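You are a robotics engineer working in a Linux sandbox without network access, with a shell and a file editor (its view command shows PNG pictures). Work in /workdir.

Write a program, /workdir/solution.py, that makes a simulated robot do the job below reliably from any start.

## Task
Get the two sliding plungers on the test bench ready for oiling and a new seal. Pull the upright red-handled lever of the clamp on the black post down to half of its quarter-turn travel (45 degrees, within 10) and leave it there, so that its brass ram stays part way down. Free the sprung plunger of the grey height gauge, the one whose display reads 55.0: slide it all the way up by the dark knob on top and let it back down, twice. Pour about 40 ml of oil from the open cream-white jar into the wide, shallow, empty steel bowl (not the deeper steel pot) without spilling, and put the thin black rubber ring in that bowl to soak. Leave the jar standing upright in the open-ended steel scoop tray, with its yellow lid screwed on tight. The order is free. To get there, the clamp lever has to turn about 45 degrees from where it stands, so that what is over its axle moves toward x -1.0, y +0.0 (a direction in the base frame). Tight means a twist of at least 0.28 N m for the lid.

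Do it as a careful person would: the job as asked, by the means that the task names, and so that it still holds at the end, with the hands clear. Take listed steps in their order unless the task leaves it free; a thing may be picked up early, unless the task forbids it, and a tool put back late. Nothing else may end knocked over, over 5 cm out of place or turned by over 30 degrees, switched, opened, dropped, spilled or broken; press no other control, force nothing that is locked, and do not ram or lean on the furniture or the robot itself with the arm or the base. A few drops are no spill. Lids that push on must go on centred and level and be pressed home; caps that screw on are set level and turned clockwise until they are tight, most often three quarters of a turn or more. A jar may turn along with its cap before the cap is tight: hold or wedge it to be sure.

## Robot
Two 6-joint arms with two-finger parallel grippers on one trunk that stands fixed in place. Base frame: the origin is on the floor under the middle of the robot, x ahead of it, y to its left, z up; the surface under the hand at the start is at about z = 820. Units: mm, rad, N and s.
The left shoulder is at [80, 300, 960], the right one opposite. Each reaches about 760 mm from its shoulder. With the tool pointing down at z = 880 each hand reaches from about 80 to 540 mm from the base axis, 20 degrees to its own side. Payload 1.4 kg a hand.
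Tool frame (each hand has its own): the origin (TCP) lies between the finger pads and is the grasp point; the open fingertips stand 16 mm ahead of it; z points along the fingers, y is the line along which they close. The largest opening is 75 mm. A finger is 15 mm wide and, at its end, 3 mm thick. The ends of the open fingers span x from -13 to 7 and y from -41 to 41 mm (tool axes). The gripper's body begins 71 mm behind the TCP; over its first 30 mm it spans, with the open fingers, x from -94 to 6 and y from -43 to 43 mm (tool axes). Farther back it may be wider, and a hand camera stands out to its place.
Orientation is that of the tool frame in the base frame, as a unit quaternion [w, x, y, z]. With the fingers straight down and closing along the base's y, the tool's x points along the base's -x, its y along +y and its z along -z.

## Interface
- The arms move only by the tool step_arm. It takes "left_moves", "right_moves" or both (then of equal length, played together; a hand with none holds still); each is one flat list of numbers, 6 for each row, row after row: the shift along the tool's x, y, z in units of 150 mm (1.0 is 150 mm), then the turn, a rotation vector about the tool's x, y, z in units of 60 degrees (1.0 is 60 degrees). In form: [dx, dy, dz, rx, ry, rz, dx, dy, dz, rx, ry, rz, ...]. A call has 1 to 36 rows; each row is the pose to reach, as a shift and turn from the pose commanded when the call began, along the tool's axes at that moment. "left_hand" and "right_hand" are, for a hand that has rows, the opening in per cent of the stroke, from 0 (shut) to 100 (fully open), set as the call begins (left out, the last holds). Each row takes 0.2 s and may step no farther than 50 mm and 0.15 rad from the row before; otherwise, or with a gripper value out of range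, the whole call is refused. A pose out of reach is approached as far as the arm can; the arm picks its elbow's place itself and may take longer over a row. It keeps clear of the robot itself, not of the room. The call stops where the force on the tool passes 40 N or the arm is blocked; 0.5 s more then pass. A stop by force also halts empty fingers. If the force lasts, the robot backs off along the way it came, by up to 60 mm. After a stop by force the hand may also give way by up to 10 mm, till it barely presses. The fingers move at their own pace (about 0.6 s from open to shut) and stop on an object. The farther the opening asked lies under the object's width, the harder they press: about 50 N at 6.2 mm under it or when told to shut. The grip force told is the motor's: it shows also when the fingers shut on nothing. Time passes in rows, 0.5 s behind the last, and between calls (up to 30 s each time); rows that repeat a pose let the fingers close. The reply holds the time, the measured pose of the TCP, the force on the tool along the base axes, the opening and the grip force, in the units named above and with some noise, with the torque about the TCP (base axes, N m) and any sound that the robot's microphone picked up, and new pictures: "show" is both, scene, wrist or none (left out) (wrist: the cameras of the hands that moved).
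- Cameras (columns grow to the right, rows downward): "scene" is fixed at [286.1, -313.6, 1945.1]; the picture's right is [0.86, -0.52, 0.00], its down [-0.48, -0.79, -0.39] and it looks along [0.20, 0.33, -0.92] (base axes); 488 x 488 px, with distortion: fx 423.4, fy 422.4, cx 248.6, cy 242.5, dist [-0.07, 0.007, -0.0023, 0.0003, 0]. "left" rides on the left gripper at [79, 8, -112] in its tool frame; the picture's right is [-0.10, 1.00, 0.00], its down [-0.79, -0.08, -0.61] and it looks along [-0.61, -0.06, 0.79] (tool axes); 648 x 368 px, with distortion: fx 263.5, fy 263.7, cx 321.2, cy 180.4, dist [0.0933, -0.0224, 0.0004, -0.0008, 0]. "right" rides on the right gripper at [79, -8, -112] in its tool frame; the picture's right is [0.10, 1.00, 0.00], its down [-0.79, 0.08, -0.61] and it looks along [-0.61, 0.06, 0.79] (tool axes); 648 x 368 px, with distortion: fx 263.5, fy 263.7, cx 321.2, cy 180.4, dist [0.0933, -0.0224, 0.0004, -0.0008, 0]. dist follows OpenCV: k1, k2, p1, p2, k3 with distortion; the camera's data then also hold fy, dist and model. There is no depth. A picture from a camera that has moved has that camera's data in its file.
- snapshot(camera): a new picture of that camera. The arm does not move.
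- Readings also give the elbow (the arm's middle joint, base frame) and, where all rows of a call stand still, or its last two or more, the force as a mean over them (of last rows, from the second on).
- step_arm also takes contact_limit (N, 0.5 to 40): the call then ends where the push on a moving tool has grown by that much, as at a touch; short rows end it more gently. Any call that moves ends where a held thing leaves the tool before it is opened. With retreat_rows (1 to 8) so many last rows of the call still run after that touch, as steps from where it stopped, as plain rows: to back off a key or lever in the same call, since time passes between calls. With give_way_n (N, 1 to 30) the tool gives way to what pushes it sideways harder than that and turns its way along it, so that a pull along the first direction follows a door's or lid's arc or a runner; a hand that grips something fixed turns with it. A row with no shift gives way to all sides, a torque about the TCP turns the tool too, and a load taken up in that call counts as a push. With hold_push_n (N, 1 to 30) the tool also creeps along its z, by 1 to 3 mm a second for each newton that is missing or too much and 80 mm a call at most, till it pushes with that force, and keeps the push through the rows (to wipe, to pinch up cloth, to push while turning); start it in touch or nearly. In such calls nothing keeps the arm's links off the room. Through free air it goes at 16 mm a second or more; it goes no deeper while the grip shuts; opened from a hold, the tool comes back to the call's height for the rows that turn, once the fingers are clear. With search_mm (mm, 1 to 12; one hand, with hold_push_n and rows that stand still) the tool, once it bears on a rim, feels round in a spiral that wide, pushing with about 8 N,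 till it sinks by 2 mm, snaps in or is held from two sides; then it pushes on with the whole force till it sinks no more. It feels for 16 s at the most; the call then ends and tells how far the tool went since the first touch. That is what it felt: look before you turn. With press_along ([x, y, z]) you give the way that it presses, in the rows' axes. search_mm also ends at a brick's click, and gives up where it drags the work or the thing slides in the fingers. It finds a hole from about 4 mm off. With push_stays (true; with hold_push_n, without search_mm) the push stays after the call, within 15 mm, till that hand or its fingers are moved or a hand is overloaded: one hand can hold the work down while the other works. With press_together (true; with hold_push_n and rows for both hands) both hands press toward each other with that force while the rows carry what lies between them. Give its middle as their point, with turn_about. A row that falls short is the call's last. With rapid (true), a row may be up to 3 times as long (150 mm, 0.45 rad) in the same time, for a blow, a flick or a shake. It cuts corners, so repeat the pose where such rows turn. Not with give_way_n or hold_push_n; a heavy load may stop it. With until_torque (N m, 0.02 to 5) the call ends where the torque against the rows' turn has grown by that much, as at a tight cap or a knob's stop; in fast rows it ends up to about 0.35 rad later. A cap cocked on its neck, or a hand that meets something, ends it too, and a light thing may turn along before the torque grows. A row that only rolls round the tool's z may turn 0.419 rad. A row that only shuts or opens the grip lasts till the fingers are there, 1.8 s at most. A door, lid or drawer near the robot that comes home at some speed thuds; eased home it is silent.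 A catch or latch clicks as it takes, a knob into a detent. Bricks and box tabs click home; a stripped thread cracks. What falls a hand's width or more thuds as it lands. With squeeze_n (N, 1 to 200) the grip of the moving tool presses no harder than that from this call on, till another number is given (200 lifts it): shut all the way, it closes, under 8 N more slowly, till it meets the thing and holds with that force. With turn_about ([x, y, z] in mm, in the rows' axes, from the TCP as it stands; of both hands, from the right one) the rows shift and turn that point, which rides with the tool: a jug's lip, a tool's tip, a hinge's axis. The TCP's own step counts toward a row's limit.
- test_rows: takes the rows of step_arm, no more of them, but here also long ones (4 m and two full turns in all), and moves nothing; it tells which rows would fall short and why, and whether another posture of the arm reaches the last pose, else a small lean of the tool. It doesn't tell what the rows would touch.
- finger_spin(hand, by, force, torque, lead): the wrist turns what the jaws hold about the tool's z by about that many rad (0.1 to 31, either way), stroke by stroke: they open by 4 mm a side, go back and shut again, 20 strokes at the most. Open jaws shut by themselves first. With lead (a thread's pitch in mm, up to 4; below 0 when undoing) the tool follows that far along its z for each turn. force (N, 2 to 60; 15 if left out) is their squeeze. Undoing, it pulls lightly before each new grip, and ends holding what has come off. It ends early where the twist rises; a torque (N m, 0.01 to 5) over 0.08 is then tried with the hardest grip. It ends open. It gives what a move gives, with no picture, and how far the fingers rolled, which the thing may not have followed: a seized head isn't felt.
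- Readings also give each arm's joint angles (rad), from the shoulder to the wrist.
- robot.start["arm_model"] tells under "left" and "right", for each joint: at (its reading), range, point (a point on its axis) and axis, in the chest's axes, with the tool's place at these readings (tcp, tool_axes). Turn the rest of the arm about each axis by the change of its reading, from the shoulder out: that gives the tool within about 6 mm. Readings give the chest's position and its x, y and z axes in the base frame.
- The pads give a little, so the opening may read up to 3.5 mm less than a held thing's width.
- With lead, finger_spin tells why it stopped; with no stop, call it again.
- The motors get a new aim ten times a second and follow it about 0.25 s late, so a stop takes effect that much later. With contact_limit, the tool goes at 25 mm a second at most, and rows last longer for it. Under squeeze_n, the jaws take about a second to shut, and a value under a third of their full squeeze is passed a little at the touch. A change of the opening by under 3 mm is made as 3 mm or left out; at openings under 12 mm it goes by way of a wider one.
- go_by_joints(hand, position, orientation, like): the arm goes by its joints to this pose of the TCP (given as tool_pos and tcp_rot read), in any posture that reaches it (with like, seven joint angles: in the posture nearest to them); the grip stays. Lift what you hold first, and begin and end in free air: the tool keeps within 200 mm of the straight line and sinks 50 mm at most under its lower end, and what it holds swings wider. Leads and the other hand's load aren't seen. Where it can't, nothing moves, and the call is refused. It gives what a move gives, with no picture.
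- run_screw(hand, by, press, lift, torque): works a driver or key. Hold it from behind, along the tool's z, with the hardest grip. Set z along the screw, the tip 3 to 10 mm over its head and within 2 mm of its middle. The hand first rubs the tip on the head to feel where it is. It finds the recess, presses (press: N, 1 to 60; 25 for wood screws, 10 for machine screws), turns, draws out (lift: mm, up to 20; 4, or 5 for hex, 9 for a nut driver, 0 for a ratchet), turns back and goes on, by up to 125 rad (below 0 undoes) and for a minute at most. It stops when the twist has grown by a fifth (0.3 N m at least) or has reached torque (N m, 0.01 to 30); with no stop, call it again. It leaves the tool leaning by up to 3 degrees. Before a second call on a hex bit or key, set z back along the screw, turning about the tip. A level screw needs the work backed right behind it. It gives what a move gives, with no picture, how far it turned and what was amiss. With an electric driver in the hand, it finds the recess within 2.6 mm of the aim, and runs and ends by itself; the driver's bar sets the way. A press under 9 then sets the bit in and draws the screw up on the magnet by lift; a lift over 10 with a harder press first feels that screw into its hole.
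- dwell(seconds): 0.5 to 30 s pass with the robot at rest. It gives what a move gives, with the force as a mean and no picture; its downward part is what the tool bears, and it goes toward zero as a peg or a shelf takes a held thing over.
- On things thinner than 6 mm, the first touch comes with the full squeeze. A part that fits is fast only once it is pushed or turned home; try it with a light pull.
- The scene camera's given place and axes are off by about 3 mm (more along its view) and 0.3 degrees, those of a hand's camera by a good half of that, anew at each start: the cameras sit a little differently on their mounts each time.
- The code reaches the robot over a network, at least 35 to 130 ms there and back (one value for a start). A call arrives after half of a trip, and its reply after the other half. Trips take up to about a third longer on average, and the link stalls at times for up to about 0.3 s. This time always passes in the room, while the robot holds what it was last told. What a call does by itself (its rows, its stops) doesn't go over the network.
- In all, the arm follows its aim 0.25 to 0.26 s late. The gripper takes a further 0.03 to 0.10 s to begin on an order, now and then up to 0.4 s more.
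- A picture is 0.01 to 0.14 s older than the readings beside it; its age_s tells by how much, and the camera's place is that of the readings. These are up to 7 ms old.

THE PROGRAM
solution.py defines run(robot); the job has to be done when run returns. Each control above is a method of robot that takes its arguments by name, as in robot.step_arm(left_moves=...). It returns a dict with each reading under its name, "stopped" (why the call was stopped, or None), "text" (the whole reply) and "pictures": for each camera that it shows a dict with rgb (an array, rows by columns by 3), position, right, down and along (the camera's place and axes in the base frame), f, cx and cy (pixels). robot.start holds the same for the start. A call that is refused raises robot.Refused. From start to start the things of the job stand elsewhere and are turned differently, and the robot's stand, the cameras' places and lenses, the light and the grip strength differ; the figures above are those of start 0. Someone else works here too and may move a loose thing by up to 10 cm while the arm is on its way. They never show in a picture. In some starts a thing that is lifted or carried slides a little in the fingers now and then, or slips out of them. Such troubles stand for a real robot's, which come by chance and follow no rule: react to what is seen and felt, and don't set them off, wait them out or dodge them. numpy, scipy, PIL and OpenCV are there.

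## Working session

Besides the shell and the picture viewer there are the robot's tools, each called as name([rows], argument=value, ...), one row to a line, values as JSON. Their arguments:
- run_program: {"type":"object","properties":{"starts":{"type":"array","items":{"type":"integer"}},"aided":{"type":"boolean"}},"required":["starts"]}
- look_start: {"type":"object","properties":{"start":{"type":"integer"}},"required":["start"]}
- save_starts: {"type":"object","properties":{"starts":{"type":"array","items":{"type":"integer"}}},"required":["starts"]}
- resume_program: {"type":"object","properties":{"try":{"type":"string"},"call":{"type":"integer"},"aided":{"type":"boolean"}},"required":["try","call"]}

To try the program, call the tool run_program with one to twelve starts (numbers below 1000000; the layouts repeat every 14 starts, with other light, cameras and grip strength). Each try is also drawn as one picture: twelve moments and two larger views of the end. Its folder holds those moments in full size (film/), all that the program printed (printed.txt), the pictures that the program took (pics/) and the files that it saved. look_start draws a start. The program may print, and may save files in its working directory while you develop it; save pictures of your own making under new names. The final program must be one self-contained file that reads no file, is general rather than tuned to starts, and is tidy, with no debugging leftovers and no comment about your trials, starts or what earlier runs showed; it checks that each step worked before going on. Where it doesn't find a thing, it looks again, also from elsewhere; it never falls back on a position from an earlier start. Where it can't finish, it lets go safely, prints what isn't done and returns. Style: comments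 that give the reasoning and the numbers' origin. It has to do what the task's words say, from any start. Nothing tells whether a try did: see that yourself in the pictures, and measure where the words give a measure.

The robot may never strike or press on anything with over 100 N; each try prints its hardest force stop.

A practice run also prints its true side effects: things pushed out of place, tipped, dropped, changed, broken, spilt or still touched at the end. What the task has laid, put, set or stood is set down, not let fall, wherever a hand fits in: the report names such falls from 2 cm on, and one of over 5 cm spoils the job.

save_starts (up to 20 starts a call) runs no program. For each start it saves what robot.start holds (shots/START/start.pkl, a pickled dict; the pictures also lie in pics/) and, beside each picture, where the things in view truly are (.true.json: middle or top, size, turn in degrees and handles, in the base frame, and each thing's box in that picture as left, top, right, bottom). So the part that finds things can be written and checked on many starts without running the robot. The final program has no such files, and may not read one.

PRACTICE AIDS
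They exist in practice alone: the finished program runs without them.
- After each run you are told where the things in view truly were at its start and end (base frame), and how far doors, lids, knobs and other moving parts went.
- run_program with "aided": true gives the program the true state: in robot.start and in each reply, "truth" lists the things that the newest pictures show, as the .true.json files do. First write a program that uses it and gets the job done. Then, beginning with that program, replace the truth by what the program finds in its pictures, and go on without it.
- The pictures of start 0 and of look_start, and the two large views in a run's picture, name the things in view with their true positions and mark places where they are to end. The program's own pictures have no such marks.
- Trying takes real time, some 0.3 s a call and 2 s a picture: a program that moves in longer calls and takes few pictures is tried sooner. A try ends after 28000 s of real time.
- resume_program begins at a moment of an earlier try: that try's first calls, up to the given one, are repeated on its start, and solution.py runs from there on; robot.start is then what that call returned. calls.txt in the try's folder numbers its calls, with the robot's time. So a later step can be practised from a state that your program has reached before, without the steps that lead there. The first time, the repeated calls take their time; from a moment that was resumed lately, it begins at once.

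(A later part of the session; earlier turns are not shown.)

```bash
cd /workdir/dev; cat hands.py
```

```text
# ------------------------------------------------------- handling loose things

# Postures for a look round, for the left hand (mirrored for the right): x, y, height over the
# bench, heading, pitch and roll. They stay over the loose things and short of the fixtures,
# and bend the wrist in many ways so that each joint's error shows by itself.
SURVEY = [(300, 370, 165, 10, 85, 0), (340, 290, 160, 25, 75, 70), (330, 190, 160, -15, 88, -55),
          (390, 120, 150, -40, 65, 0), (350, 80, 160, -25, 80, 45), (400, 210, 175, -50, 70, -45),
          (440, 300, 170, -20, 72, 20), (290, 250, 190, -10, 60, -15)]
FACING_BACK = [(400, 120, 280, -5, 24, 0), (400, 320, 285, -22, 24, 0)]     # toward the fixtures
PARK = (250, 420, 200, 30, 65, 0)       # out of the way and out of the scene camera's sight line
OVERHEAD = 120.0        # an empty hand travels this high: well over the closed jar, the tallest thing
SKIM = 18.0             # a load travels only this far over what is under it, so a slip is harmless
# How far from its foot an arm can still point straight down over the standing jar; the
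# left one has to do so higher up, with the lid.
TOP_REACH = {"left": 415.0, "right": 445.0}
SLANT_REACH = 540.0     # and how far it can bring the jar, with the fingers at a slant
DROPS = np.outer(range(0, 36, 7), -UP)      # where a load is looked for: what slides, slides down


def posture(arm, spec, shift=0.0):
    """The pose that one of these postures means for this arm, shifted by some mm."""
    x, y, h, head, pitch, roll = spec
    p = at_height((x - shift, arm.out * (y + shift)), h + abs(shift))
    return p, aim(arm.out * head, pitch, arm.out * roll)


def hand_shape(arm, opening):
    """Balls that cover the fingers, the gripper's face and the camera: x, y, z and radius."""
    corners = [finger_corners(opening, side) for side in (-1, 1)]
    fingers = np.vstack([np.linspace(c[:4], c[4:], 7).reshape(-1, 3) for c in corners])
    face = plan_grid(-94, 7, -43, 44, -71, 21.5).reshape(-1, 3)
    return np.vstack([np.pad(np.vstack([fingers, face]), ((0, 0), (0, 1))), [*arm.eye, 25]])


def beside(points, posts):
    """The level distance from each point to each post's wall."""
    return np.linalg.norm(points[..., None, :2] - posts[:, :2], axis=-1) - posts[:, 2]


def clearance(shape, poses, posts):
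    """The least gap between these balls, at these tool poses, and the posts."""
    points = np.array([p + shape[:, :3] @ R.T for p, R in poses])
    side, above = beside(points, posts), points[..., 2:] - BENCH - posts[:, 3]
    gap = np.hypot(np.maximum(side, 0), np.maximum(above, 0)) + np.minimum(np.maximum(side, above), 0)
    return float((gap - shape[:, 3:]).min())


class Load:
    """What a hand holds: its foot and axes in the tool frame."""

    def __init__(self, arm, thing, foot, axes=np.eye(3)):
        self.arm, self.thing, self.width = arm, thing, arm.opening
        self.hidden = thing.height < 6      # the fingertips hide so flat a thing
        self.put(foot, axes)

    def put(self, foot, axes):
        self.foot, self.axes = self.arm.R.T @ (foot - self.arm.p), self.arm.R.T @ axes

    def pose(self):
        return self.arm.p + self.arm.R @ self.foot, self.arm.R @ self.axes

    def measure(self, view):
        """Find it afresh in the hand. Returns how far it has slid; infinite if it does not show."""
        if self.hidden:
            return 0.0
        foot, axes = self.pose()
        found, found_axes, share = best_fit([view], self.thing.edges, foot, DROPS, axes, HELD)
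        if share < 0.5:
            return np.inf
        self.put(found, found_axes)
        return norm(found - foot + self.thing.height / 2 * (found_axes - axes)[:, 2])

    def standing(self, spot, R):
        """The tool's pose, with axes near R, at which it stands upright on the spot."""
        R = align(R @ self.axes[:, 2], UP) @ R
        return spot - R @ self.foot, R


class Bench:
    """Both arms and what is known of the bench: looking, taking, carrying and setting down."""

    def __init__(self, robot):
        self.robot = robot
        self.left, self.right = self.arms = Arm(robot, "left"), Arm(robot, "right")
        self.left.other, self.right.other = self.right, self.left
        self.ring, self.lid, self.jar, self.closed, self.bowl, self.tray = things()
        self.loose = [self.ring, self.lid, self.jar, self.bowl, self.tray]      # each by itself
        self.scene_errors = self.front = self.gauge = self.clamp = None
        self.rounds = 0     # looks round so far
        self.tries = 0      # failed tries at the present step
        self.mishap = False     # true from a mishap until the hands are free again

    def shift(self, count):
        """0 at first, then ever other offsets: what is tried again is tried from elsewhere."""
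        return (0, 25, -25, 45, -45)[count % 5]

    def scene(self):
        return View(self.robot.snapshot(camera="scene")["pictures"]["scene"], errors=self.scene_errors)

    def look_round(self):
        """Picture the bench from many sides, learn the arms' errors, and find everything."""
        shift, self.rounds = self.shift(self.rounds) / 2, self.rounds + 1
        down, back = [], []
        for arm in self.arms:
            self.rise(arm)
        for arm in self.arms:
            for spec in SURVEY + (FACING_BACK if self.gauge is None or self.clamp is None else []):
                self.travel(arm, *posture(arm, spec, shift))
                (down if spec in SURVEY else back).append(arm.look())
            self.park(arm)
        down.append(self.scene())
        if self.scene_errors is None:
            errors, agreeing = calibrate(down, self.arms)
            if min(agreeing) < 5:
                raise Trouble("too few pictures of the bench agree to tell where the hands truly are")
            self.scene_errors, self.front = errors, bench_front(down)
        for thing in self.loose:
            thing.search(down)
        if back:
            for view in back:
                view.place(view.arm.errors)
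            self.gauge = red_patch(back, 176, 191, 45)      # the height of the display's digits
            self.clamp = red_patch(back, AXLE_AT + LEVER_L - 25, AXLE_AT + LEVER_L + 25, 2 * GRIP_R)

    def check_places(self, needed):
        """With the arms parked, make sure that nothing has been moved; else look round again."""
        if self.scene_errors is not None:
            view = self.scene()
            for thing in self.loose:
                if thing.sure:
                    thing.sure = fit([view], thing.edges, at_height(thing.foot, 0), thing.axes,
                                     STANDING / 3, (2, 2))[2] >= 0.5
        lost = [t for t in self.loose if not t.sure and (t in needed or t.foot is not None)]
        if lost or self.scene_errors is None:
            self.look_round()

    def need(self, *wanted):
        for thing in wanted:
            if not thing.sure:
                raise Trouble(f"the {thing.name} was not found")

    def watch(self, arm):
        """Make sure that the load still sits in the hand as it did. Returns the picture."""
        view = arm.look()
        if arm.load.measure(view) > 7 and not self.mishap:      # the measure scatters by 3 mm
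            raise Trouble(f"the {arm.load.thing.name} has slid in the fingers")
        return view

    def see(self, arm, thing):
        """Take a close look at a thing to learn just where it stands. Returns the picture."""
        if arm.load:
            view = self.watch(arm).without(arm.load.thing.outline(*arm.load.pose(), margin=2))
        else:
            view = arm.look()
        foot, axes, share = fit([view], thing.edges, at_height(thing.foot, 0), thing.axes, STANDING)
        if share < FOUND or norm(foot - thing.foot) > 18:
            thing.search([view, self.scene()], box_round(thing.foot, 130))      # it may be 10 cm off
            raise Trouble(f"the {thing.name} is not where it was")
        thing.foot, thing.axes = foot, axes
        return view

    def posts(self, *but):
        """All that is in the way, as upright cylinders."""
        fixtures = [[*p[:2], 45, 320] for p in (self.gauge, self.clamp) if p is not None]
        return np.vstack([np.reshape(fixtures, (-1, 4)), [[0, 0, 100, 1000]]]       # and the robot's trunk
                         + [t.posts() for t in self.loose if t not in but and t.foot is not None])

    def overhead(self, arm, p, R):
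        """This pose, raised until the whole hand is over all loose things."""
        shape = hand_shape(arm, WIDE)
        lowest = p[2] + (shape[:, :3] @ R[2] - shape[:, 3]).min()
        return p + max(0, BENCH + OVERHEAD - lowest) * UP, R

    def rise(self, arm):
        p, R = self.overhead(arm, *arm.true_pose(arm.goal))
        if p[2] > arm.p[2] + 10:
            arm.line(p, R)

    def travel(self, arm, p, R, opening=WIDE):
        """Take an empty hand over everything to a pose, or to above it."""
        self.rise(arm)
        arm.play(arm.sweep([arm.nearest(*self.overhead(arm, p, R))]), opening)

    def parked(self, arm):
        return norm(arm.p - posture(arm, PARK)[0]) < 30

    def park(self, arm):
        if not self.parked(arm):
            self.travel(arm, *posture(arm, PARK))

    def carry(self, arm, p, R):
        """Take a load to a pose, or to above it: low, round things sooner than over them,
        and in short stretches with a look after each, lest a slid load be dragged along."""
        load = arm.load
        poses = [arm.true_pose(arm.goal)] + arm.between(p, R, 15)
        line, axes = (np.array(part) for part in zip(*poses))
        outline = np.pad(load.thing.outline(load.foot, load.axes), ((0, 0), (0, 1)))
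        shape = np.vstack([hand_shape(arm, arm.opening), outline])
        offsets, posts = np.einsum("nij,kj->nki", axes, shape[:, :3]), self.posts(load.thing)
        posts = posts[posts[:, 3] < OVERHEAD]
        bow = np.sin(np.linspace(0, np.pi, len(line)))[:, None] * level(heading(line[-1] - line[0]) + 90)
        routes = []
        for swerve in (0, 30, -30, 60, -60, 90, -90):
            route = line + swerve * bow
            near = beside(route[:, None] + offsets, posts) < SKIM + shape[:, 3:]
            under = (near * posts[:, 3]).max(2)
            route[:, 2] = BENCH + SKIM + (under + shape[:, 3] - offsets[..., 2]).max(1)
            # The lowest route is best, unless it leaves the bench or nears the fixtures.
            overhang = np.maximum(self.front + load.thing.radius - route[:, 0], 0)
            far = np.maximum(route[:, 0] - max(line[0, 0], line[-1, 0], 480), 0)
            routes.append((route[:, 2].mean() + 5 * (overhang + far).mean() + 0.03 * abs(swerve), route))
        route = min(routes, key=lambda r: r[0])[1]
        route[[0, -1], 2] = np.maximum(route[[0, -1], 2], line[[0, -1], 2])
        # Climb and sink at 45 degrees at most, so that the trailing arm cuts no corner.
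        apart = np.linalg.norm(route[:, None, :2] - route[:, :2], axis=2)
        route[:, 2] = (route[:, 2] - apart).max(1)
        poses = list(zip(route, axes))
        ends = [len(poses)] if load.hidden else list(range(2, len(poses) - 1, 4)) + [len(poses)]
        for start, end in zip([0] + ends, ends):
            arm.follow(poses[start:end], step=16, most=30)
            if not load.hidden:
                self.watch(arm)

    def suitability(self, thing, spots, arms):
        """With how many mm to spare the thing could stand at each spot, be brought there by
        either arm, and be worked on from above by these arms."""
        posts = self.posts(thing)
        # Beside something tall, the fingers need room too.
        room = (beside(spots, posts) - thing.radius - np.where(posts[:, 3] > 20, 30, 10)).min(-1)
        reach = [(TOP_REACH[arm.side] if arm in arms else SLANT_REACH)
                 - np.linalg.norm((spots - arm.points[0])[..., :2], axis=-1) for arm in self.arms]
        return np.min([room, spots[..., 0] - self.front - thing.radius - 8] + reach, axis=0)

    def free_spot(self, thing, arms):
        """A spot near the thing that suits these arms, or None. Failed tries lower the bar."""
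        spots = plan_grid(self.front, 500, -400, 400, BENCH, 5).reshape(-1, 3)
        spare = self.suitability(thing, spots, arms)
        best = (np.minimum(spare, 20) - 0.03 * np.linalg.norm(spots - thing.foot, axis=1)).argmax()
        return spots[best] if spare[best] >= -1.5 * self.tries else None

    def grasp_point(self, thing, foot, R):
        """Where the TCP has to be to hold a thing that stands at this foot."""
        height, depth, _ = thing.hold
        return foot + height * UP - depth * R[:, 2]

    def choose_grasp(self, arms, thing, pitches, goal=None):
        """The arm and the axes that take a thing, and bring it to the goal, most steeply,
        with most room round the hand and with a well bent elbow; None if there are none."""
        posts, choices = self.posts(thing), []
        for arm, pitch, swing in itertools.product(arms, pitches, range(-45, 91, 15)):
            poses = []
            for foot in [thing.foot] + ([] if goal is None else [goal]):
                R = aim(arm.facing(foot) + swing, pitch)
                poses.append((self.grasp_point(thing, foot, R), R))
            qs = [arm.solve(p + 5 * unit(p - arm.points[0]), R) for p, R in poses]
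            if all(q is not None for q in qs):
                ways = [(p - back * R[:, 2], R) for p, R in poses for back in (0, 35, 70)]
                gap = clearance(hand_shape(arm, WIDE), ways, posts)
                if gap > 5:
                    merit = (min(gap, 20) + 0.2 * pitch + 20 * min(0.9, *(q[2] for q in qs))
                             - 0.08 * abs(swing - self.shift(self.tries)))
                    choices.append((merit, arm, poses[0][1]))
        return max(choices, key=lambda c: c[0])[1:] if choices else None

    def approach(self, arm, thing, R, aside=0.0):
        """Come at a thing along the fingers, and correct the aim by two looks on the way.
        Returns the point at which to take it, and the pictures with its place in each."""
        def point():
            return self.grasp_point(thing, thing.foot, R) + aside * R[:, 1]

        self.travel(arm, point() - 120 * R[:, 2], R)
        looks = []
        for back in (120, 70):
            arm.line(point() - back * R[:, 2], R)
            looks.append((self.see(arm, thing), thing.foot))
        return point(), looks

    def reach_round(self, arm, thing, R):
        """Bring the open fingers round a thing. Returns the looks taken on the way."""
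        p, looks = self.approach(arm, thing, R)
        arm.line(p - 38 * R[:, 2], R, step=12)
        looks.append((self.see(arm, thing), thing.foot))
        arm.line(self.grasp_point(thing, thing.foot, R), R, step=7)
        return looks

    def shut_on(self, arm, thing, squeeze=200):
        """Shut the fingers, and check by their opening that the thing is between them."""
        arm.grip(0, squeeze)
        width = thing.hold[2]
        if not max(width - 7, width / 2) < arm.opening < width + 4:     # the pads give up to 3.5 mm
            raise Trouble(f"the fingers shut to {arm.opening} mm, not on the {thing.name}")
        arm.load = Load(arm, thing, thing.foot)

    def take(self, arm, R, thing):
        self.reach_round(arm, thing, R)
        self.shut_on(arm, thing)

    def lower(self, arm, p, R):
        """Lower a load until it rests at this pose, and let go of it."""
        thing = arm.load.thing
        arm.line(p + 12 * UP, R, step=10)
        # Aimed 7 mm too low, the soft arm presses with about 3 N.
        arm.line(p - 7 * UP, R, step=4, touching=True, hold=1)
        if arm.p[2] > p[2] + 9 and not self.mishap:
            raise Trouble(f"the {thing.name} has come to rest too high")
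        arm.line(at_height(p, arm.p[2] - BENCH), R, touching=True)
        thing.foot, arm.load = arm.load.pose()[0], None
        arm.grip(min(WIDE, thing.hold[2] + 15))

    def back_off(self, arm, distance=70.0):
        """Draw the hand back along its fingers, or as far as the joints allow."""
        p, R = arm.true_pose(arm.goal)
        for part in (1, 0.7, 0.4):
            with contextlib.suppress(OutOfReach):
                return arm.line(p - part * distance * R[:, 2], R, step=12)

    def resting(self, arm, spot):
        """The pose that stands the load on a spot, with the wrist turned as it is now."""
        return arm.load.standing(spot, yaw(arm.facing(spot) - arm.facing(arm.p)) @ arm.R)

    def set_down(self, arm, spot):
        """Carry the load to a spot and leave it there, with the open fingers still round it."""
        self.carry(arm, *self.resting(arm, spot))
        self.lower(arm, *self.resting(arm, spot))

    def move(self, thing, spot):
        """Bring a thing to a spot, with whichever hand suits best."""
        grasp = self.choose_grasp(self.arms, thing, (90, 80, 70, 62, 55, 45), spot)
        if grasp is None:
            raise Trouble(f"no hand can take the {thing.name} where it is")
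        arm = grasp[0]
        self.take(*grasp, thing)
        self.set_down(arm, spot)
        self.back_off(arm, 90)
        self.see(arm, thing)
        self.park(arm)

    def spot_for(self, thing, arm):
        """A spot at which this arm, and the other too if it can be, reaches a thing from above."""
        for arms in (self.arms, [arm]):
            spot = self.free_spot(thing, arms)
            if spot is not None:
                return spot
        raise Trouble(f"there is no free spot for the {thing.name}")

    def from_above(self, arm, thing):
        """Axes with which this arm takes a thing from straight above. A thing that stands
        too far off or too tight for that is first moved, with the fingers at a slant."""
        for _ in range(3):
            grasp = self.choose_grasp([arm], thing, [90])
            if grasp and (thing is self.lid or self.suitability(thing, thing.foot, [arm]) > -12):
                return grasp[1]
            self.move(thing, self.spot_for(thing, arm))
        raise Trouble(f"the {thing.name} cannot be taken from above")

    def put_away(self, arm):
        """Set the load down on the nearest free spot, however it now sits in the hand."""
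        load, posts = arm.load, self.posts(arm.load.thing)
        load.width = arm.opening
        load.measure(arm.look())
        here = load.pose()[0]
        spots = plan_grid(self.front + load.thing.radius + 8, 540, -400, 400, BENCH, 10).reshape(-1, 3)
        spots = spots[beside(spots, posts).min(1) > load.thing.radius + 15 + 5 * self.tries]
        for spot in spots[np.argsort(np.linalg.norm(spots - here, axis=1))]:
            p, R = self.resting(arm, spot)
            roomy = clearance(hand_shape(arm, WIDE), [(p, R)], posts) > 5
            if roomy and arm.solve(p + 15 * UP, R) is not None:
                return self.set_down(arm, spot)
        raise Trouble(f"there is no free spot for the {load.thing.name}")

    def clear_hands(self):
        """Park both arms. After a mishap, first set down what they hold and free the fingers."""
        for arm in (self.right, self.left):
            if arm.load and arm.opening > arm.load.thing.hold[2] / 2:
                self.put_away(arm)
            elif arm.load:
                arm.load.thing.sure, arm.load = False, None
            if self.mishap and not self.parked(arm):
                arm.play([arm.q], touching=True)    # a fingertip that still presses would stick
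                arm.grip(WIDE if arm.opening > 25 else 35)
                self.back_off(arm)
            self.park(arm)
        self.mishap = False
```

```bash
cd /workdir/dev; cat core.py
```

```text
"""Get a test bench ready for oiling and a new seal, with two soft arms and no depth camera.

The order is: ring into the bowl, oil onto it, lid onto the jar, jar into the tray, the
gauge's plunger, the clamp's lever. All of it rests on three ideas:

- The arms' readings are off by some degrees. A first look round shows the same speckles
  of the bench top from many postures, and that tells each joint's error.
- A thing is found by laying the edges of its shape on the pictures. It is looked at again
  as the hand closes in, and while it is carried.
- Each step checks its outcome, and raises Trouble when in doubt. The hands then set down
  what they hold, the bench is looked at anew, and the step goes on from what is there.

Units are mm, N, ml and degrees; joint angles and rotation vectors are in rad. A pose is a
point p and a matrix R whose columns are the tool's axes, both in the base frame.
"""
import contextlib
import copy
import itertools

import cv2
import numpy as np
from scipy.spatial.transform import Rotation

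BENCH = 820.0                       # height of the bench top, from the task
UP = np.array([0.0, 0.0, 1.0])


class Trouble(Exception):
    """A step could not be done or could not be confirmed."""


class OutOfReach(Trouble):
    """A move was not begun, as the arm could not have made it."""


# ------------------------------------------------------------------ geometry

def vec(*v):
    return np.array(v, float)


def unit(v):
    return v / np.linalg.norm(v, axis=-1, keepdims=True)


def norm(v):
    return float(np.linalg.norm(v))


def turn(rotvec):
    return Rotation.from_rotvec(rotvec).as_matrix()


def rotvec(R):
    return Rotation.from_matrix(R).as_rotvec()


def yaw(deg):
    return turn(UP * np.radians(deg))


def level(deg):
    """The level unit vector with this heading."""
    return yaw(deg)[:, 0]


def heading(v):
    return float(np.degrees(np.arctan2(v[1], v[0])))


def at_height(p, h):
    """The point h mm over the bench, above or below p."""
    return vec(p[0], p[1], BENCH + h)


def aim(head, pitch, roll=0.0):
    """Tool axes for fingers with this heading and pitch (90 is straight down)."""
    return yaw(head) @ turn([0, np.radians(pitch - 90), 0]) @ np.diag([-1.0, 1, -1]) @ yaw(roll)


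def as_axes(columns):
    u, _, v = np.linalg.svd(np.array(columns, float).T)
    return u @ v


def circle(centre, radius, axis=UP, n=72):
    a = unit(np.cross([0.0, 1.0, 0.0], axis))
    t = np.linspace(0, 2 * np.pi, n, endpoint=False)[:, None]
    return centre + radius * (np.cos(t) * a + np.sin(t) * np.cross(axis, a))


def align(a, b):
    """The smallest turn that takes the direction a to b."""
    axis = np.cross(a, b)
    return turn(axis / (norm(axis) + 1e-9) * np.arctan2(norm(axis), a @ b))


# ---------------------------------------------------------------------- arms

WIDE = 75.0                         # the fingers' largest opening, from the task
JOINTS = [0, 1, 3, 4, 5, 6]         # the third of the seven listed joints is fixed
ELBOW = 0.45                        # its least bend (rad): a straighter arm's readings can't be trusted
# Measured between command and reading: how far friction makes each joint trail (rad), and
# how stiffly its controller pulls it along (N m per rad).
TRAIL = vec(3.5, 12, 7.5, 4.5, 6, 4.5) / 1000
STIFFNESS = vec(80, 80, 80, 20, 20, 15)
# Measured between reading and picture: how far each joint yields to its load behind the
# motor's encoder (rad per N m), for links of about these masses.
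FLEX = np.radians([0, 0.045, 0.22, 0.1, 1.1, 0])
LINK_KG = vec(1.47, 0.98, 0.47, 0.4, 0.7)
# An arm's unknown errors and their likely sizes, after the task's figures: six joint zeros,
# the place of its foot, and the shift and turn of the camera on its mount.
ARM_SIGMA = np.r_[np.radians([1.5, 1, 1, 4, 4, 4]), 12, 12, 5, 1.5, 1.5, 1.5, np.radians([0.2] * 3)]


class Arm:
    """One arm: its kinematics as read and as they truly are, and its latest state."""

    def __init__(self, robot, side):
        self.robot, self.side = robot, side
        self.out = 1 if side == "left" else -1      # sign of y on this arm's side
        model, chest = robot.start["arm_model"][side], vec(*robot.start["chest position"])
        self.zero = np.array(model["at"])[JOINTS]
        self.limits = np.array(model["range"])[JOINTS]
        self.points = np.array(model["point"])[JOINTS] + chest
        self.axes = unit(np.array(model["axis"])[JOINTS])
        self.tcp, self.tool = np.array(model["tcp"]) + chest, as_axes(model["tool_axes"])
        self.errors = np.zeros(len(ARM_SIGMA))
        self.other, self.load = None, None          # the other arm, and what this one holds
        self.read(robot.start)
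        self.rest()
        # Where the camera sits in the tool frame, by the readings.
        picture = robot.start["pictures"][side]
        p, R = self.chain(self.q)[:2]
        self.eye = R.T @ (picture["position"] - p)
        self.eye_axes = R.T @ as_axes([picture[k] for k in ("right", "down", "along")])

    def chain(self, q):
        """The tool's pose and every joint's point and axis at the angles q."""
        R, t = np.eye(3), np.zeros(3)
        points, axes = np.empty((6, 3)), np.empty((6, 3))
        for i, step in enumerate(turn(self.axes * (q - self.zero)[:, None])):
            points[i], axes[i] = R @ self.points[i] + t, R @ self.axes[i]
            t, R = t + R @ (self.points[i] - step @ self.points[i]), R @ step
        return R @ self.tcp + t, R @ self.tool, points, axes

    def sag(self, q):
        """How far the joints yield to the arm's weight."""
        p, R, P, axes = self.chain(q)
        centres = np.vstack([(P[1:4] + P[2:5]) / 2, P[5], p + R @ [-44, 0, -90]])
        levers = (centres[None] - P[:, None]) / 1000
        beyond = np.arange(1, 6)[None] >= np.arange(6)[:, None]
        moments = np.cross((levers * (beyond * LINK_KG)[..., None]).sum(1), -9.81 * UP)
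        return FLEX * (axes * moments).sum(1)

    def true_pose(self, q):
        p, R = self.chain(q + self.errors[:6] + self.sag(q))[:2]
        return p + self.errors[6:9], R

    def angles(self, p, R, q):
        """Angles near q at which the ideal arm has this pose, and the miss in mm."""
        for _ in range(40):
            now, axes_now, P, axes = self.chain(q)
            miss = np.r_[(p - now) / 200, rotvec(R @ axes_now.T)]
            if np.abs(miss).max() < 5e-5:
                break
            J = np.vstack([np.cross(axes, now - P).T / 200, axes.T])
            step = np.linalg.solve(J.T @ J + 1e-3 * np.eye(6), J.T @ miss)
            q = np.clip(q + step * min(1, 0.4 / np.abs(step).max()),
                        self.limits[:, 0] - 0.1, self.limits[:, 1] + 0.1)
        return q, 200 * norm(miss)

    def solve(self, p, R, near=None):
        """The readings at which the tool truly has this pose, or None if out of reach."""
        near = self.zero if near is None else near
        q, miss = self.angles(p - self.errors[6:9], R, near + self.errors[:6])
        reading = q - self.errors[:6] - self.sag(q)
        if miss > 0.5 or self.room(reading) < 0.02 or reading[2] < ELBOW:
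            return None
        # The joints meet their stops by the true pose, whatever they read.
        q, miss = self.angles(p, R, q)
        return reading if miss < 0.5 and self.room(q) > 0 else None

    def room(self, q):
        """The distance to the nearest joint limit."""
        return float(np.minimum(q - self.limits[:, 0], self.limits[:, 1] - q).min())

    def read(self, reply):
        w, x, y, z = reply[self.side + "_tcp_rot"]
        self.q = self.angles(vec(*reply[self.side + "_tool_pos"]),
                             Rotation.from_quat([x, y, z, w]).as_matrix(),
                             np.array(reply[self.side + "_joint angles"])[JOINTS])[0]
        self.force = vec(*reply.get(self.side + "_mean force", reply[self.side + "_force"]))
        self.torque = vec(*reply[self.side + "_torque"])
        self.opening = reply[self.side + "_opening"]

    @property
    def p(self):
        return self.true_pose(self.q)[0]

    @property
    def R(self):
        return self.true_pose(self.q)[1]

    def facing(self, p):
        """The heading from this arm's foot to p: the one that keeps the wrist straight."""
        return heading(p - self.points[0])

    def play(self, qs, opening=None, touching=False, push=None, **options):
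        """Send the joints through the angles qs, one row each. In free air the command is
        corrected by what the joints fell short; when `touching` something it is not, so
        that the push stays known. `push` is a force to exert (N)."""
        pushes = np.linspace(self.push, np.zeros(3) if push is None else push, len(qs) + 1)[1:]
        if opening is not None:
            options[self.side + "_hand"] = float(np.clip(100 * opening / WIDE, 0, 100))
        for first in range(0, len(qs), 36):     # a call takes 36 rows, in units of 150 mm and 60 degrees
            p0, R0 = self.chain(self.sent)[:2]
            rows, goal, lean = [], self.goal, self.lean
            for q, push in zip(qs[first:first + 36], pushes[first:]):
                # Lead each joint by its friction, in the direction in which it moves.
                moved = np.abs(q - goal) > 0.0012
                lean, goal = np.where(moved, np.sign(q - goal), lean), np.where(moved, q, goal)
                p, _, points, axes = self.chain(q)
                spring = np.cross(axes, (p - points) / 1000) @ push / STIFFNESS
                sent = q + TRAIL * lean + self.short + spring
                p, R = self.chain(sent)[:2]
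                rows += [*(R0.T @ (p - p0) / 150), *(rotvec(R0.T @ R) / (np.pi / 3))]
            try:
                reply = self.robot.step_arm(**{self.side + "_moves": [float(v) for v in rows]}, **options)
            except self.robot.Refused as why:
                raise Trouble(f"a move of the {self.side} hand was refused: {why}") from None
            self.sent, self.goal, self.lean, self.push = sent, goal, lean, push
            self.read(reply)
            self.other.read(reply)
            if reply["stopped"]:
                self.rest()         # a stop takes the command back to the tool
                raise Trouble(reply["stopped"].split(";")[0])
            # The pads give 3.5 mm at most; fingers that shut farther have lost their hold.
            if self.load and self.opening < max(self.load.width - 5, self.load.width / 2):
                raise Trouble(f"the {self.side} hand has lost its grip on the {self.load.thing.name}")
        if touching:
            return
        (p, R), (aimed, aimed_axes) = self.chain(self.q)[:2], self.chain(self.goal)[:2]
        # Twice as much as friction and a load can explain.
        if norm(p - aimed) > 30 or norm(rotvec(R.T @ aimed_axes)) > 0.08:
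            self.rest()
            raise Trouble(f"the {self.side} arm has not got to where it was sent")
        self.goal, self.short = self.q, self.sent - self.q - TRAIL * self.lean

    def rest(self):
        """Take it that the command lies where the arm is."""
        self.sent, self.goal = self.q, self.q
        self.lean = np.zeros(6)     # -1 to 1: which way each joint last dragged its friction
        self.short = np.zeros(6)    # what each joint falls short apart from that
        self.push = np.zeros(3)

    def nearest(self, p, R, near=None, most=40):
        """The angles for a pose. Where it is too far, the hand leans back by up to `most`
        degrees, about the foot of what it holds: that brings the wrist nearer the shoulder."""
        pivot = self.load.foot if self.load else np.zeros(3)
        for deg in range(0, most + 1, 2):
            leaning = turn(-np.radians(deg) * level(self.facing(p) + 90)) @ R
            q = self.solve(p + (R - leaning) @ pivot, leaning, near)
            if q is not None:
                return q
        raise OutOfReach(f"the {self.side} hand cannot reach {np.round(p)}")

    def sweep(self, keys, step=35.0):
        """Rows that lead through these angles by at most `step` mm and 6 degrees each. That
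        leaves room for the corrections within a row's limits of 50 mm and 0.15 rad."""
        qs = []
        for start, end in zip([self.goal] + keys, keys):
            poses = [self.chain(q)[:2] for q in np.linspace(start, end, 5)]
            worst = max(max(norm(b[0] - a[0]) / step, norm(rotvec(a[1].T @ b[1])) / 0.105)
                        for a, b in zip(poses, poses[1:]))
            qs += list(np.linspace(start, end, max(1, int(np.ceil(4 * worst - 0.1))) + 1)[1:])
        return qs

    def follow(self, poses, step=25.0, most=0, hold=0, **options):
        """Move the tool through these poses, and stay at the last for `hold` rows."""
        keys = [self.goal]
        for p, R in poses:
            keys.append(self.nearest(p, R, keys[-1], most))
        self.play(self.sweep(keys[1:], step) + keys[-1:] * hold, **options)

    def between(self, p, R, step):
        """Poses on the straight way to this one. They take their axes from the joints' own
        way there, so that the wrist never tries to roll through its stop."""
        end = self.nearest(p, R)
        p0, p = self.true_pose(self.goal)[0], self.true_pose(end)[0]
        n = int(np.ceil(max(norm(p - p0) / step, np.abs(end - self.goal)[3:].max() / 0.3, 1)))
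        return [(p0 + f * (p - p0), self.true_pose(self.goal + f * (end - self.goal))[1])
                for f in np.linspace(0, 1, n + 1)[1:]]

    def line(self, p, R=None, step=25.0, **options):
        """Move the tool straight to a pose; without R it keeps its axes."""
        R = self.true_pose(self.goal)[1] if R is None else R
        self.follow(self.between(p, R, step), step, most=40, **options)

    def grip(self, opening, squeeze=200):
        """Open or shut the fingers where the hand is, and wait the second that they may take."""
        self.play([self.goal] * 6, opening, touching=True, squeeze_n=squeeze)

    def look(self):
        """A new picture from this hand's camera."""
        return View(self.robot.snapshot(camera=self.side)["pictures"][self.side], self)


# ------------------------------------------------------------------- cameras

SCENE_SIGMA = np.r_[3, 3, 5, np.radians([0.3] * 3)]     # the task's figures


def finger_corners(opening, side):
    """Corners of one finger in the tool frame: the task's thin tip, which widens to the
    broad root that the hand's own camera shows."""
    y = opening / 2
    return np.array([[x, side * (y + dy), z] for x, dy, z in [
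        (7, 0, 16), (7, 3, 16), (-9, 0, 16), (-9, 3, 16),
        (7, 0, -60), (7, 24, -60), (-70, 0, -60), (-70, 24, -60)]])


class View:
    """A picture with its camera. A hand's picture also knows the posture it was taken in."""

    def __init__(self, picture, arm=None, errors=None):
        self.rgb, self.arm = picture["rgb"], arm
        self.K = np.array([[picture["f"], 0, picture["cx"]],
                           [0, picture.get("fy", picture["f"]), picture["cy"]], [0, 0, 1.0]])
        self.dist = np.array(picture.get("dist", np.zeros(5)), float)
        self.given = (np.array(picture["position"], float),
                      as_axes([picture[k] for k in ("right", "down", "along")]))
        self.clear = np.full(self.rgb.shape[:2], 255, np.uint8)     # 0 where the own hand is
        if arm:
            R = self.given[1] @ arm.eye_axes.T
            self.q = arm.angles(self.given[0] - R @ arm.eye, R, arm.q)[0]
            self.bent = self.q + arm.sag(self.q)
            self.o, self.R = arm.eye, arm.eye_axes
            for side in (-1, 1):
                hull = cv2.convexHull(self.pixels(finger_corners(arm.opening, side)).astype(np.int32))
                cv2.fillConvexPoly(self.clear, hull, 0)
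            self.clear[int(self.pixels(vec(7, 0, -70))[0, 1]):] = 0       # the gripper's body
            self.clear = cv2.erode(self.clear, np.ones((11, 11), np.uint8))
        self.place(arm.errors if arm else np.zeros(6) if errors is None else errors)

    def without(self, points):
        """This view with the outline of these points blanked, for what hides behind them."""
        other = copy.copy(self)
        other.clear = self.clear.copy()
        hull = cv2.convexHull(np.clip(self.pixels(points), -2000, 2000).astype(np.int32))
        cv2.fillConvexPoly(other.clear, hull, 0)
        return other

    def pose(self, errors):
        """The camera's true place and axes, given its arm's or its own errors."""
        if not self.arm:
            return self.given[0] + errors[:3], turn(errors[3:]) @ self.given[1]
        p, R = self.arm.chain(self.bent + errors[:6])[:2]
        return (p + errors[6:9] + R @ (self.arm.eye + errors[9:12]),
                R @ turn(errors[12:]) @ self.arm.eye_axes)

    def place(self, errors):
        self.o, self.R = self.pose(errors)

    def pixels(self, points):
        """Where points lie in the picture; those behind or far beside it land far outside."""
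        c = (np.atleast_2d(points) - self.o) @ self.R
        x = c[..., :2] / np.maximum(c[..., 2:], 1e-3)
        r2 = np.minimum((x ** 2).sum(-1, keepdims=True), 3.0)
        k1, k2, p1, p2, k3 = self.dist
        x = np.clip(x, -20, 20)
        u, v = x[..., :1], x[..., 1:]
        x = x * (1 + r2 * (k1 + r2 * (k2 + r2 * k3))) + np.concatenate(
            [2 * p1 * u * v + p2 * (r2 + 2 * u * u), p1 * (r2 + 2 * v * v) + 2 * p2 * u * v], -1)
        return x * self.K.diagonal()[:2] + self.K[:2, 2]

    def rays(self, pixels):
        """Unit directions in the base frame through these pixels."""
        flat = cv2.undistortPointsIter(np.array(pixels, float).reshape(-1, 1, 2), self.K, self.dist,
                                       None, None, (cv2.TERM_CRITERIA_COUNT, 20, 0)).reshape(-1, 2)
        return unit(np.c_[flat, np.ones(len(flat))] @ self.R.T)

    def sighted(self, p, z):
        """The point at the height z on the line of sight through p."""
        return self.o + (p - self.o) * (z - self.o[2]) / (p[2] - self.o[2])

    def sample(self, pixels, image=None):
        """The picture's values at an array of pixels, and which of them are in sight."""
        uv = np.asarray(pixels, np.float32)
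        values = cv2.remap(self.rgb if image is None else image, uv, None, cv2.INTER_LINEAR,
                           borderMode=cv2.BORDER_REPLICATE)
        return values, cv2.remap(self.clear, uv, None, cv2.INTER_LINEAR) == 255


def plan_grid(x0, x1, y0, y1, z, step=1.0):
    """Points of a level grid; x runs down its rows and y along them."""
    x, y = np.meshgrid(np.arange(x0, x1, step), np.arange(y0, y1, step), indexing="ij")
    return np.dstack([x, y, np.full(x.shape, float(z))])


# --------------------------------------------------------------- calibration

def bench_marks(view):
    """Speckles of the bench top in one picture: their places, descriptors and pixels."""
    grid = plan_grid(180, 640, -450, 450, BENCH)    # redrawn from above, all pictures look alike
    rgb, seen = view.sample(view.pixels(grid))
    if view.arm:    # far parts are too blurred, and dark ones are not bench
        seen &= (np.linalg.norm(grid - view.o, axis=2) < 480) & (rgb.max(2) > 60)
    weight, grey = seen.astype(np.float32), np.log(rgb.mean(2, dtype=np.float32) + 10)

    def blur(sigma):
        return cv2.GaussianBlur(grey * weight, (0, 0), sigma) / (cv2.GaussianBlur(weight, (0, 0), sigma) + 1e-4)

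    # Keep the detail between 1 and 5 mm in size, which shadows and exposure hardly change.
    grain = np.clip(128 + 1200 * (blur(0.8) - blur(5)) * weight, 0, 255).astype(np.uint8)
    inside = cv2.erode(seen.astype(np.uint8), np.ones((9, 9), np.uint8))
    keys, descriptors = cv2.SIFT_create(1500, contrastThreshold=0.02).detectAndCompute(grain, inside)
    if len(keys) < 20:
        return None
    places = grid[0, 0] + np.array([[k.pt[1], k.pt[0], 0] for k in keys])
    return places, descriptors, view.rays(view.pixels(places)) @ view.R


def shared_marks(a, b):
    """Camera-frame rays to the marks that two pictures share, or None."""
    apart = np.abs(a[0][:, None, :2] - b[0][None, :, :2]).max(2)
    unlike = (a[1] ** 2).sum(1)[:, None] + (b[1] ** 2).sum(1) - 2 * a[1] @ b[1].T
    unlike[apart > 90] = 1e9        # more than six degrees of error can shift a mark
    best, second = np.partition(unlike, 1, axis=1)[:, :2].T
    i = np.flatnonzero((best < 0.75 ** 2 * second) & (second < 1e9))
    j = unlike[i].argmin(1)
    if len(i) < 15:
        return None
    H, agree = cv2.findHomography(a[0][i, :2], b[0][j, :2], cv2.RANSAC, 1.2)
    if H is None or len(set(j[agree.ravel() > 0])) < 15:
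        return None
    keep = np.flatnonzero(agree)
    keep = keep[np.linspace(0, len(keep) - 1, min(40, len(keep))).astype(int)]
    return a[2][i[keep]], b[2][j[keep]]


def calibrate(views, arms):
    """Find the errors of both arms and of the scene camera that make all pictures agree on
    where the bench's speckles lie. Returns the scene camera's errors and, for each arm,
    how many of its pictures agree with others."""
    marks = [bench_marks(v) for v in views]
    pairs = [(i, j, shared_marks(marks[i], marks[j])) for i in range(len(views)) for j in range(i)
             if marks[i] and marks[j] and (views[i].arm or views[j].arm)]
    pairs = [pair for pair in pairs if pair[2]]
    if not pairs:
        return np.zeros(6), [0, 0]
    owner = [np.concatenate([[pair[k]] * len(pair[2][0]) for pair in pairs]) for k in (0, 1)]
    rays = [np.vstack([pair[2][k] for pair in pairs]) for k in (0, 1)]
    sigma, n = np.r_[ARM_SIGMA, ARM_SIGMA, SCENE_SIGMA], len(ARM_SIGMA)
    share = {arms[0]: slice(0, n), arms[1]: slice(n, 2 * n), None: slice(2 * n, None)}
    # Each picture may also be a little off by itself: the joints have some play.
    play = np.r_[[0.6] * 3, np.radians([0.15] * 3)]

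    def poses(x):
        return [v.pose((x * sigma)[share[v.arm]]) for v in views]

    def gaps(cameras, own):
        o = np.array([c[0] for c in cameras]) + own[:, :3] * play[:3]
        R = turn(own[:, 3:] * play[3:]) @ np.array([c[1] for c in cameras])
        hits = []
        for k, ray in zip(owner, rays):
            d = np.einsum("nij,nj->ni", R[k], ray)
            hits.append(o[k, :2] + d[:, :2] * ((BENCH - o[k, 2]) / d[:, 2])[:, None])
        # In proportion to the cameras' height, or sinking them all would shrink the gaps.
        return (hits[0] - hits[1]) * (nominal / (o[owner[0], 2] + o[owner[1], 2] - 2 * BENCH))[:, None]

    heights = np.array([v.given[0][2] - BENCH for v in views])
    nominal = heights[owner[0]] + heights[owner[1]]
    x, own = np.zeros(len(sigma)), np.zeros((len(views), 6))
    for k in range(14):     # Gauss-Newton steps, ever less trusting of gaps over 1 mm
        cameras = poses(x)
        gap = gaps(cameras, own)
        columns = [gaps(poses(x + d), own) - gap for d in 1e-3 * np.eye(len(x))]
        columns += [gaps(cameras, own + d.reshape(own.shape)) - gap for d in 1e-3 * np.eye(own.size)]
        J = np.array(columns).reshape(len(columns), -1).T / 1e-3
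        miss = np.linalg.norm(gap, axis=1)
        weight = np.repeat(1 / (1 + (miss / max(1.0, 40 * 0.6 ** k)) ** 2), 2)
        step = np.linalg.solve(J.T @ (J * weight[:, None]) + np.eye(J.shape[1]),
                               J.T @ (weight * gap.ravel()) + np.r_[x, own.ravel()])
        x, own = x - step[:len(x)], own - step[len(x):].reshape(own.shape)
    errors = x * sigma
    for arm in arms:
        arm.errors = errors[share[arm]]
    for view in views:
        view.place(errors[share[view.arm]])
    good = np.bincount(np.concatenate([k[miss < 1.0] for k in owner]), minlength=len(views)) >= 40
    return errors[share[None]], [sum(g for g, v in zip(good, views) if v.arm is arm) for arm in arms]
```

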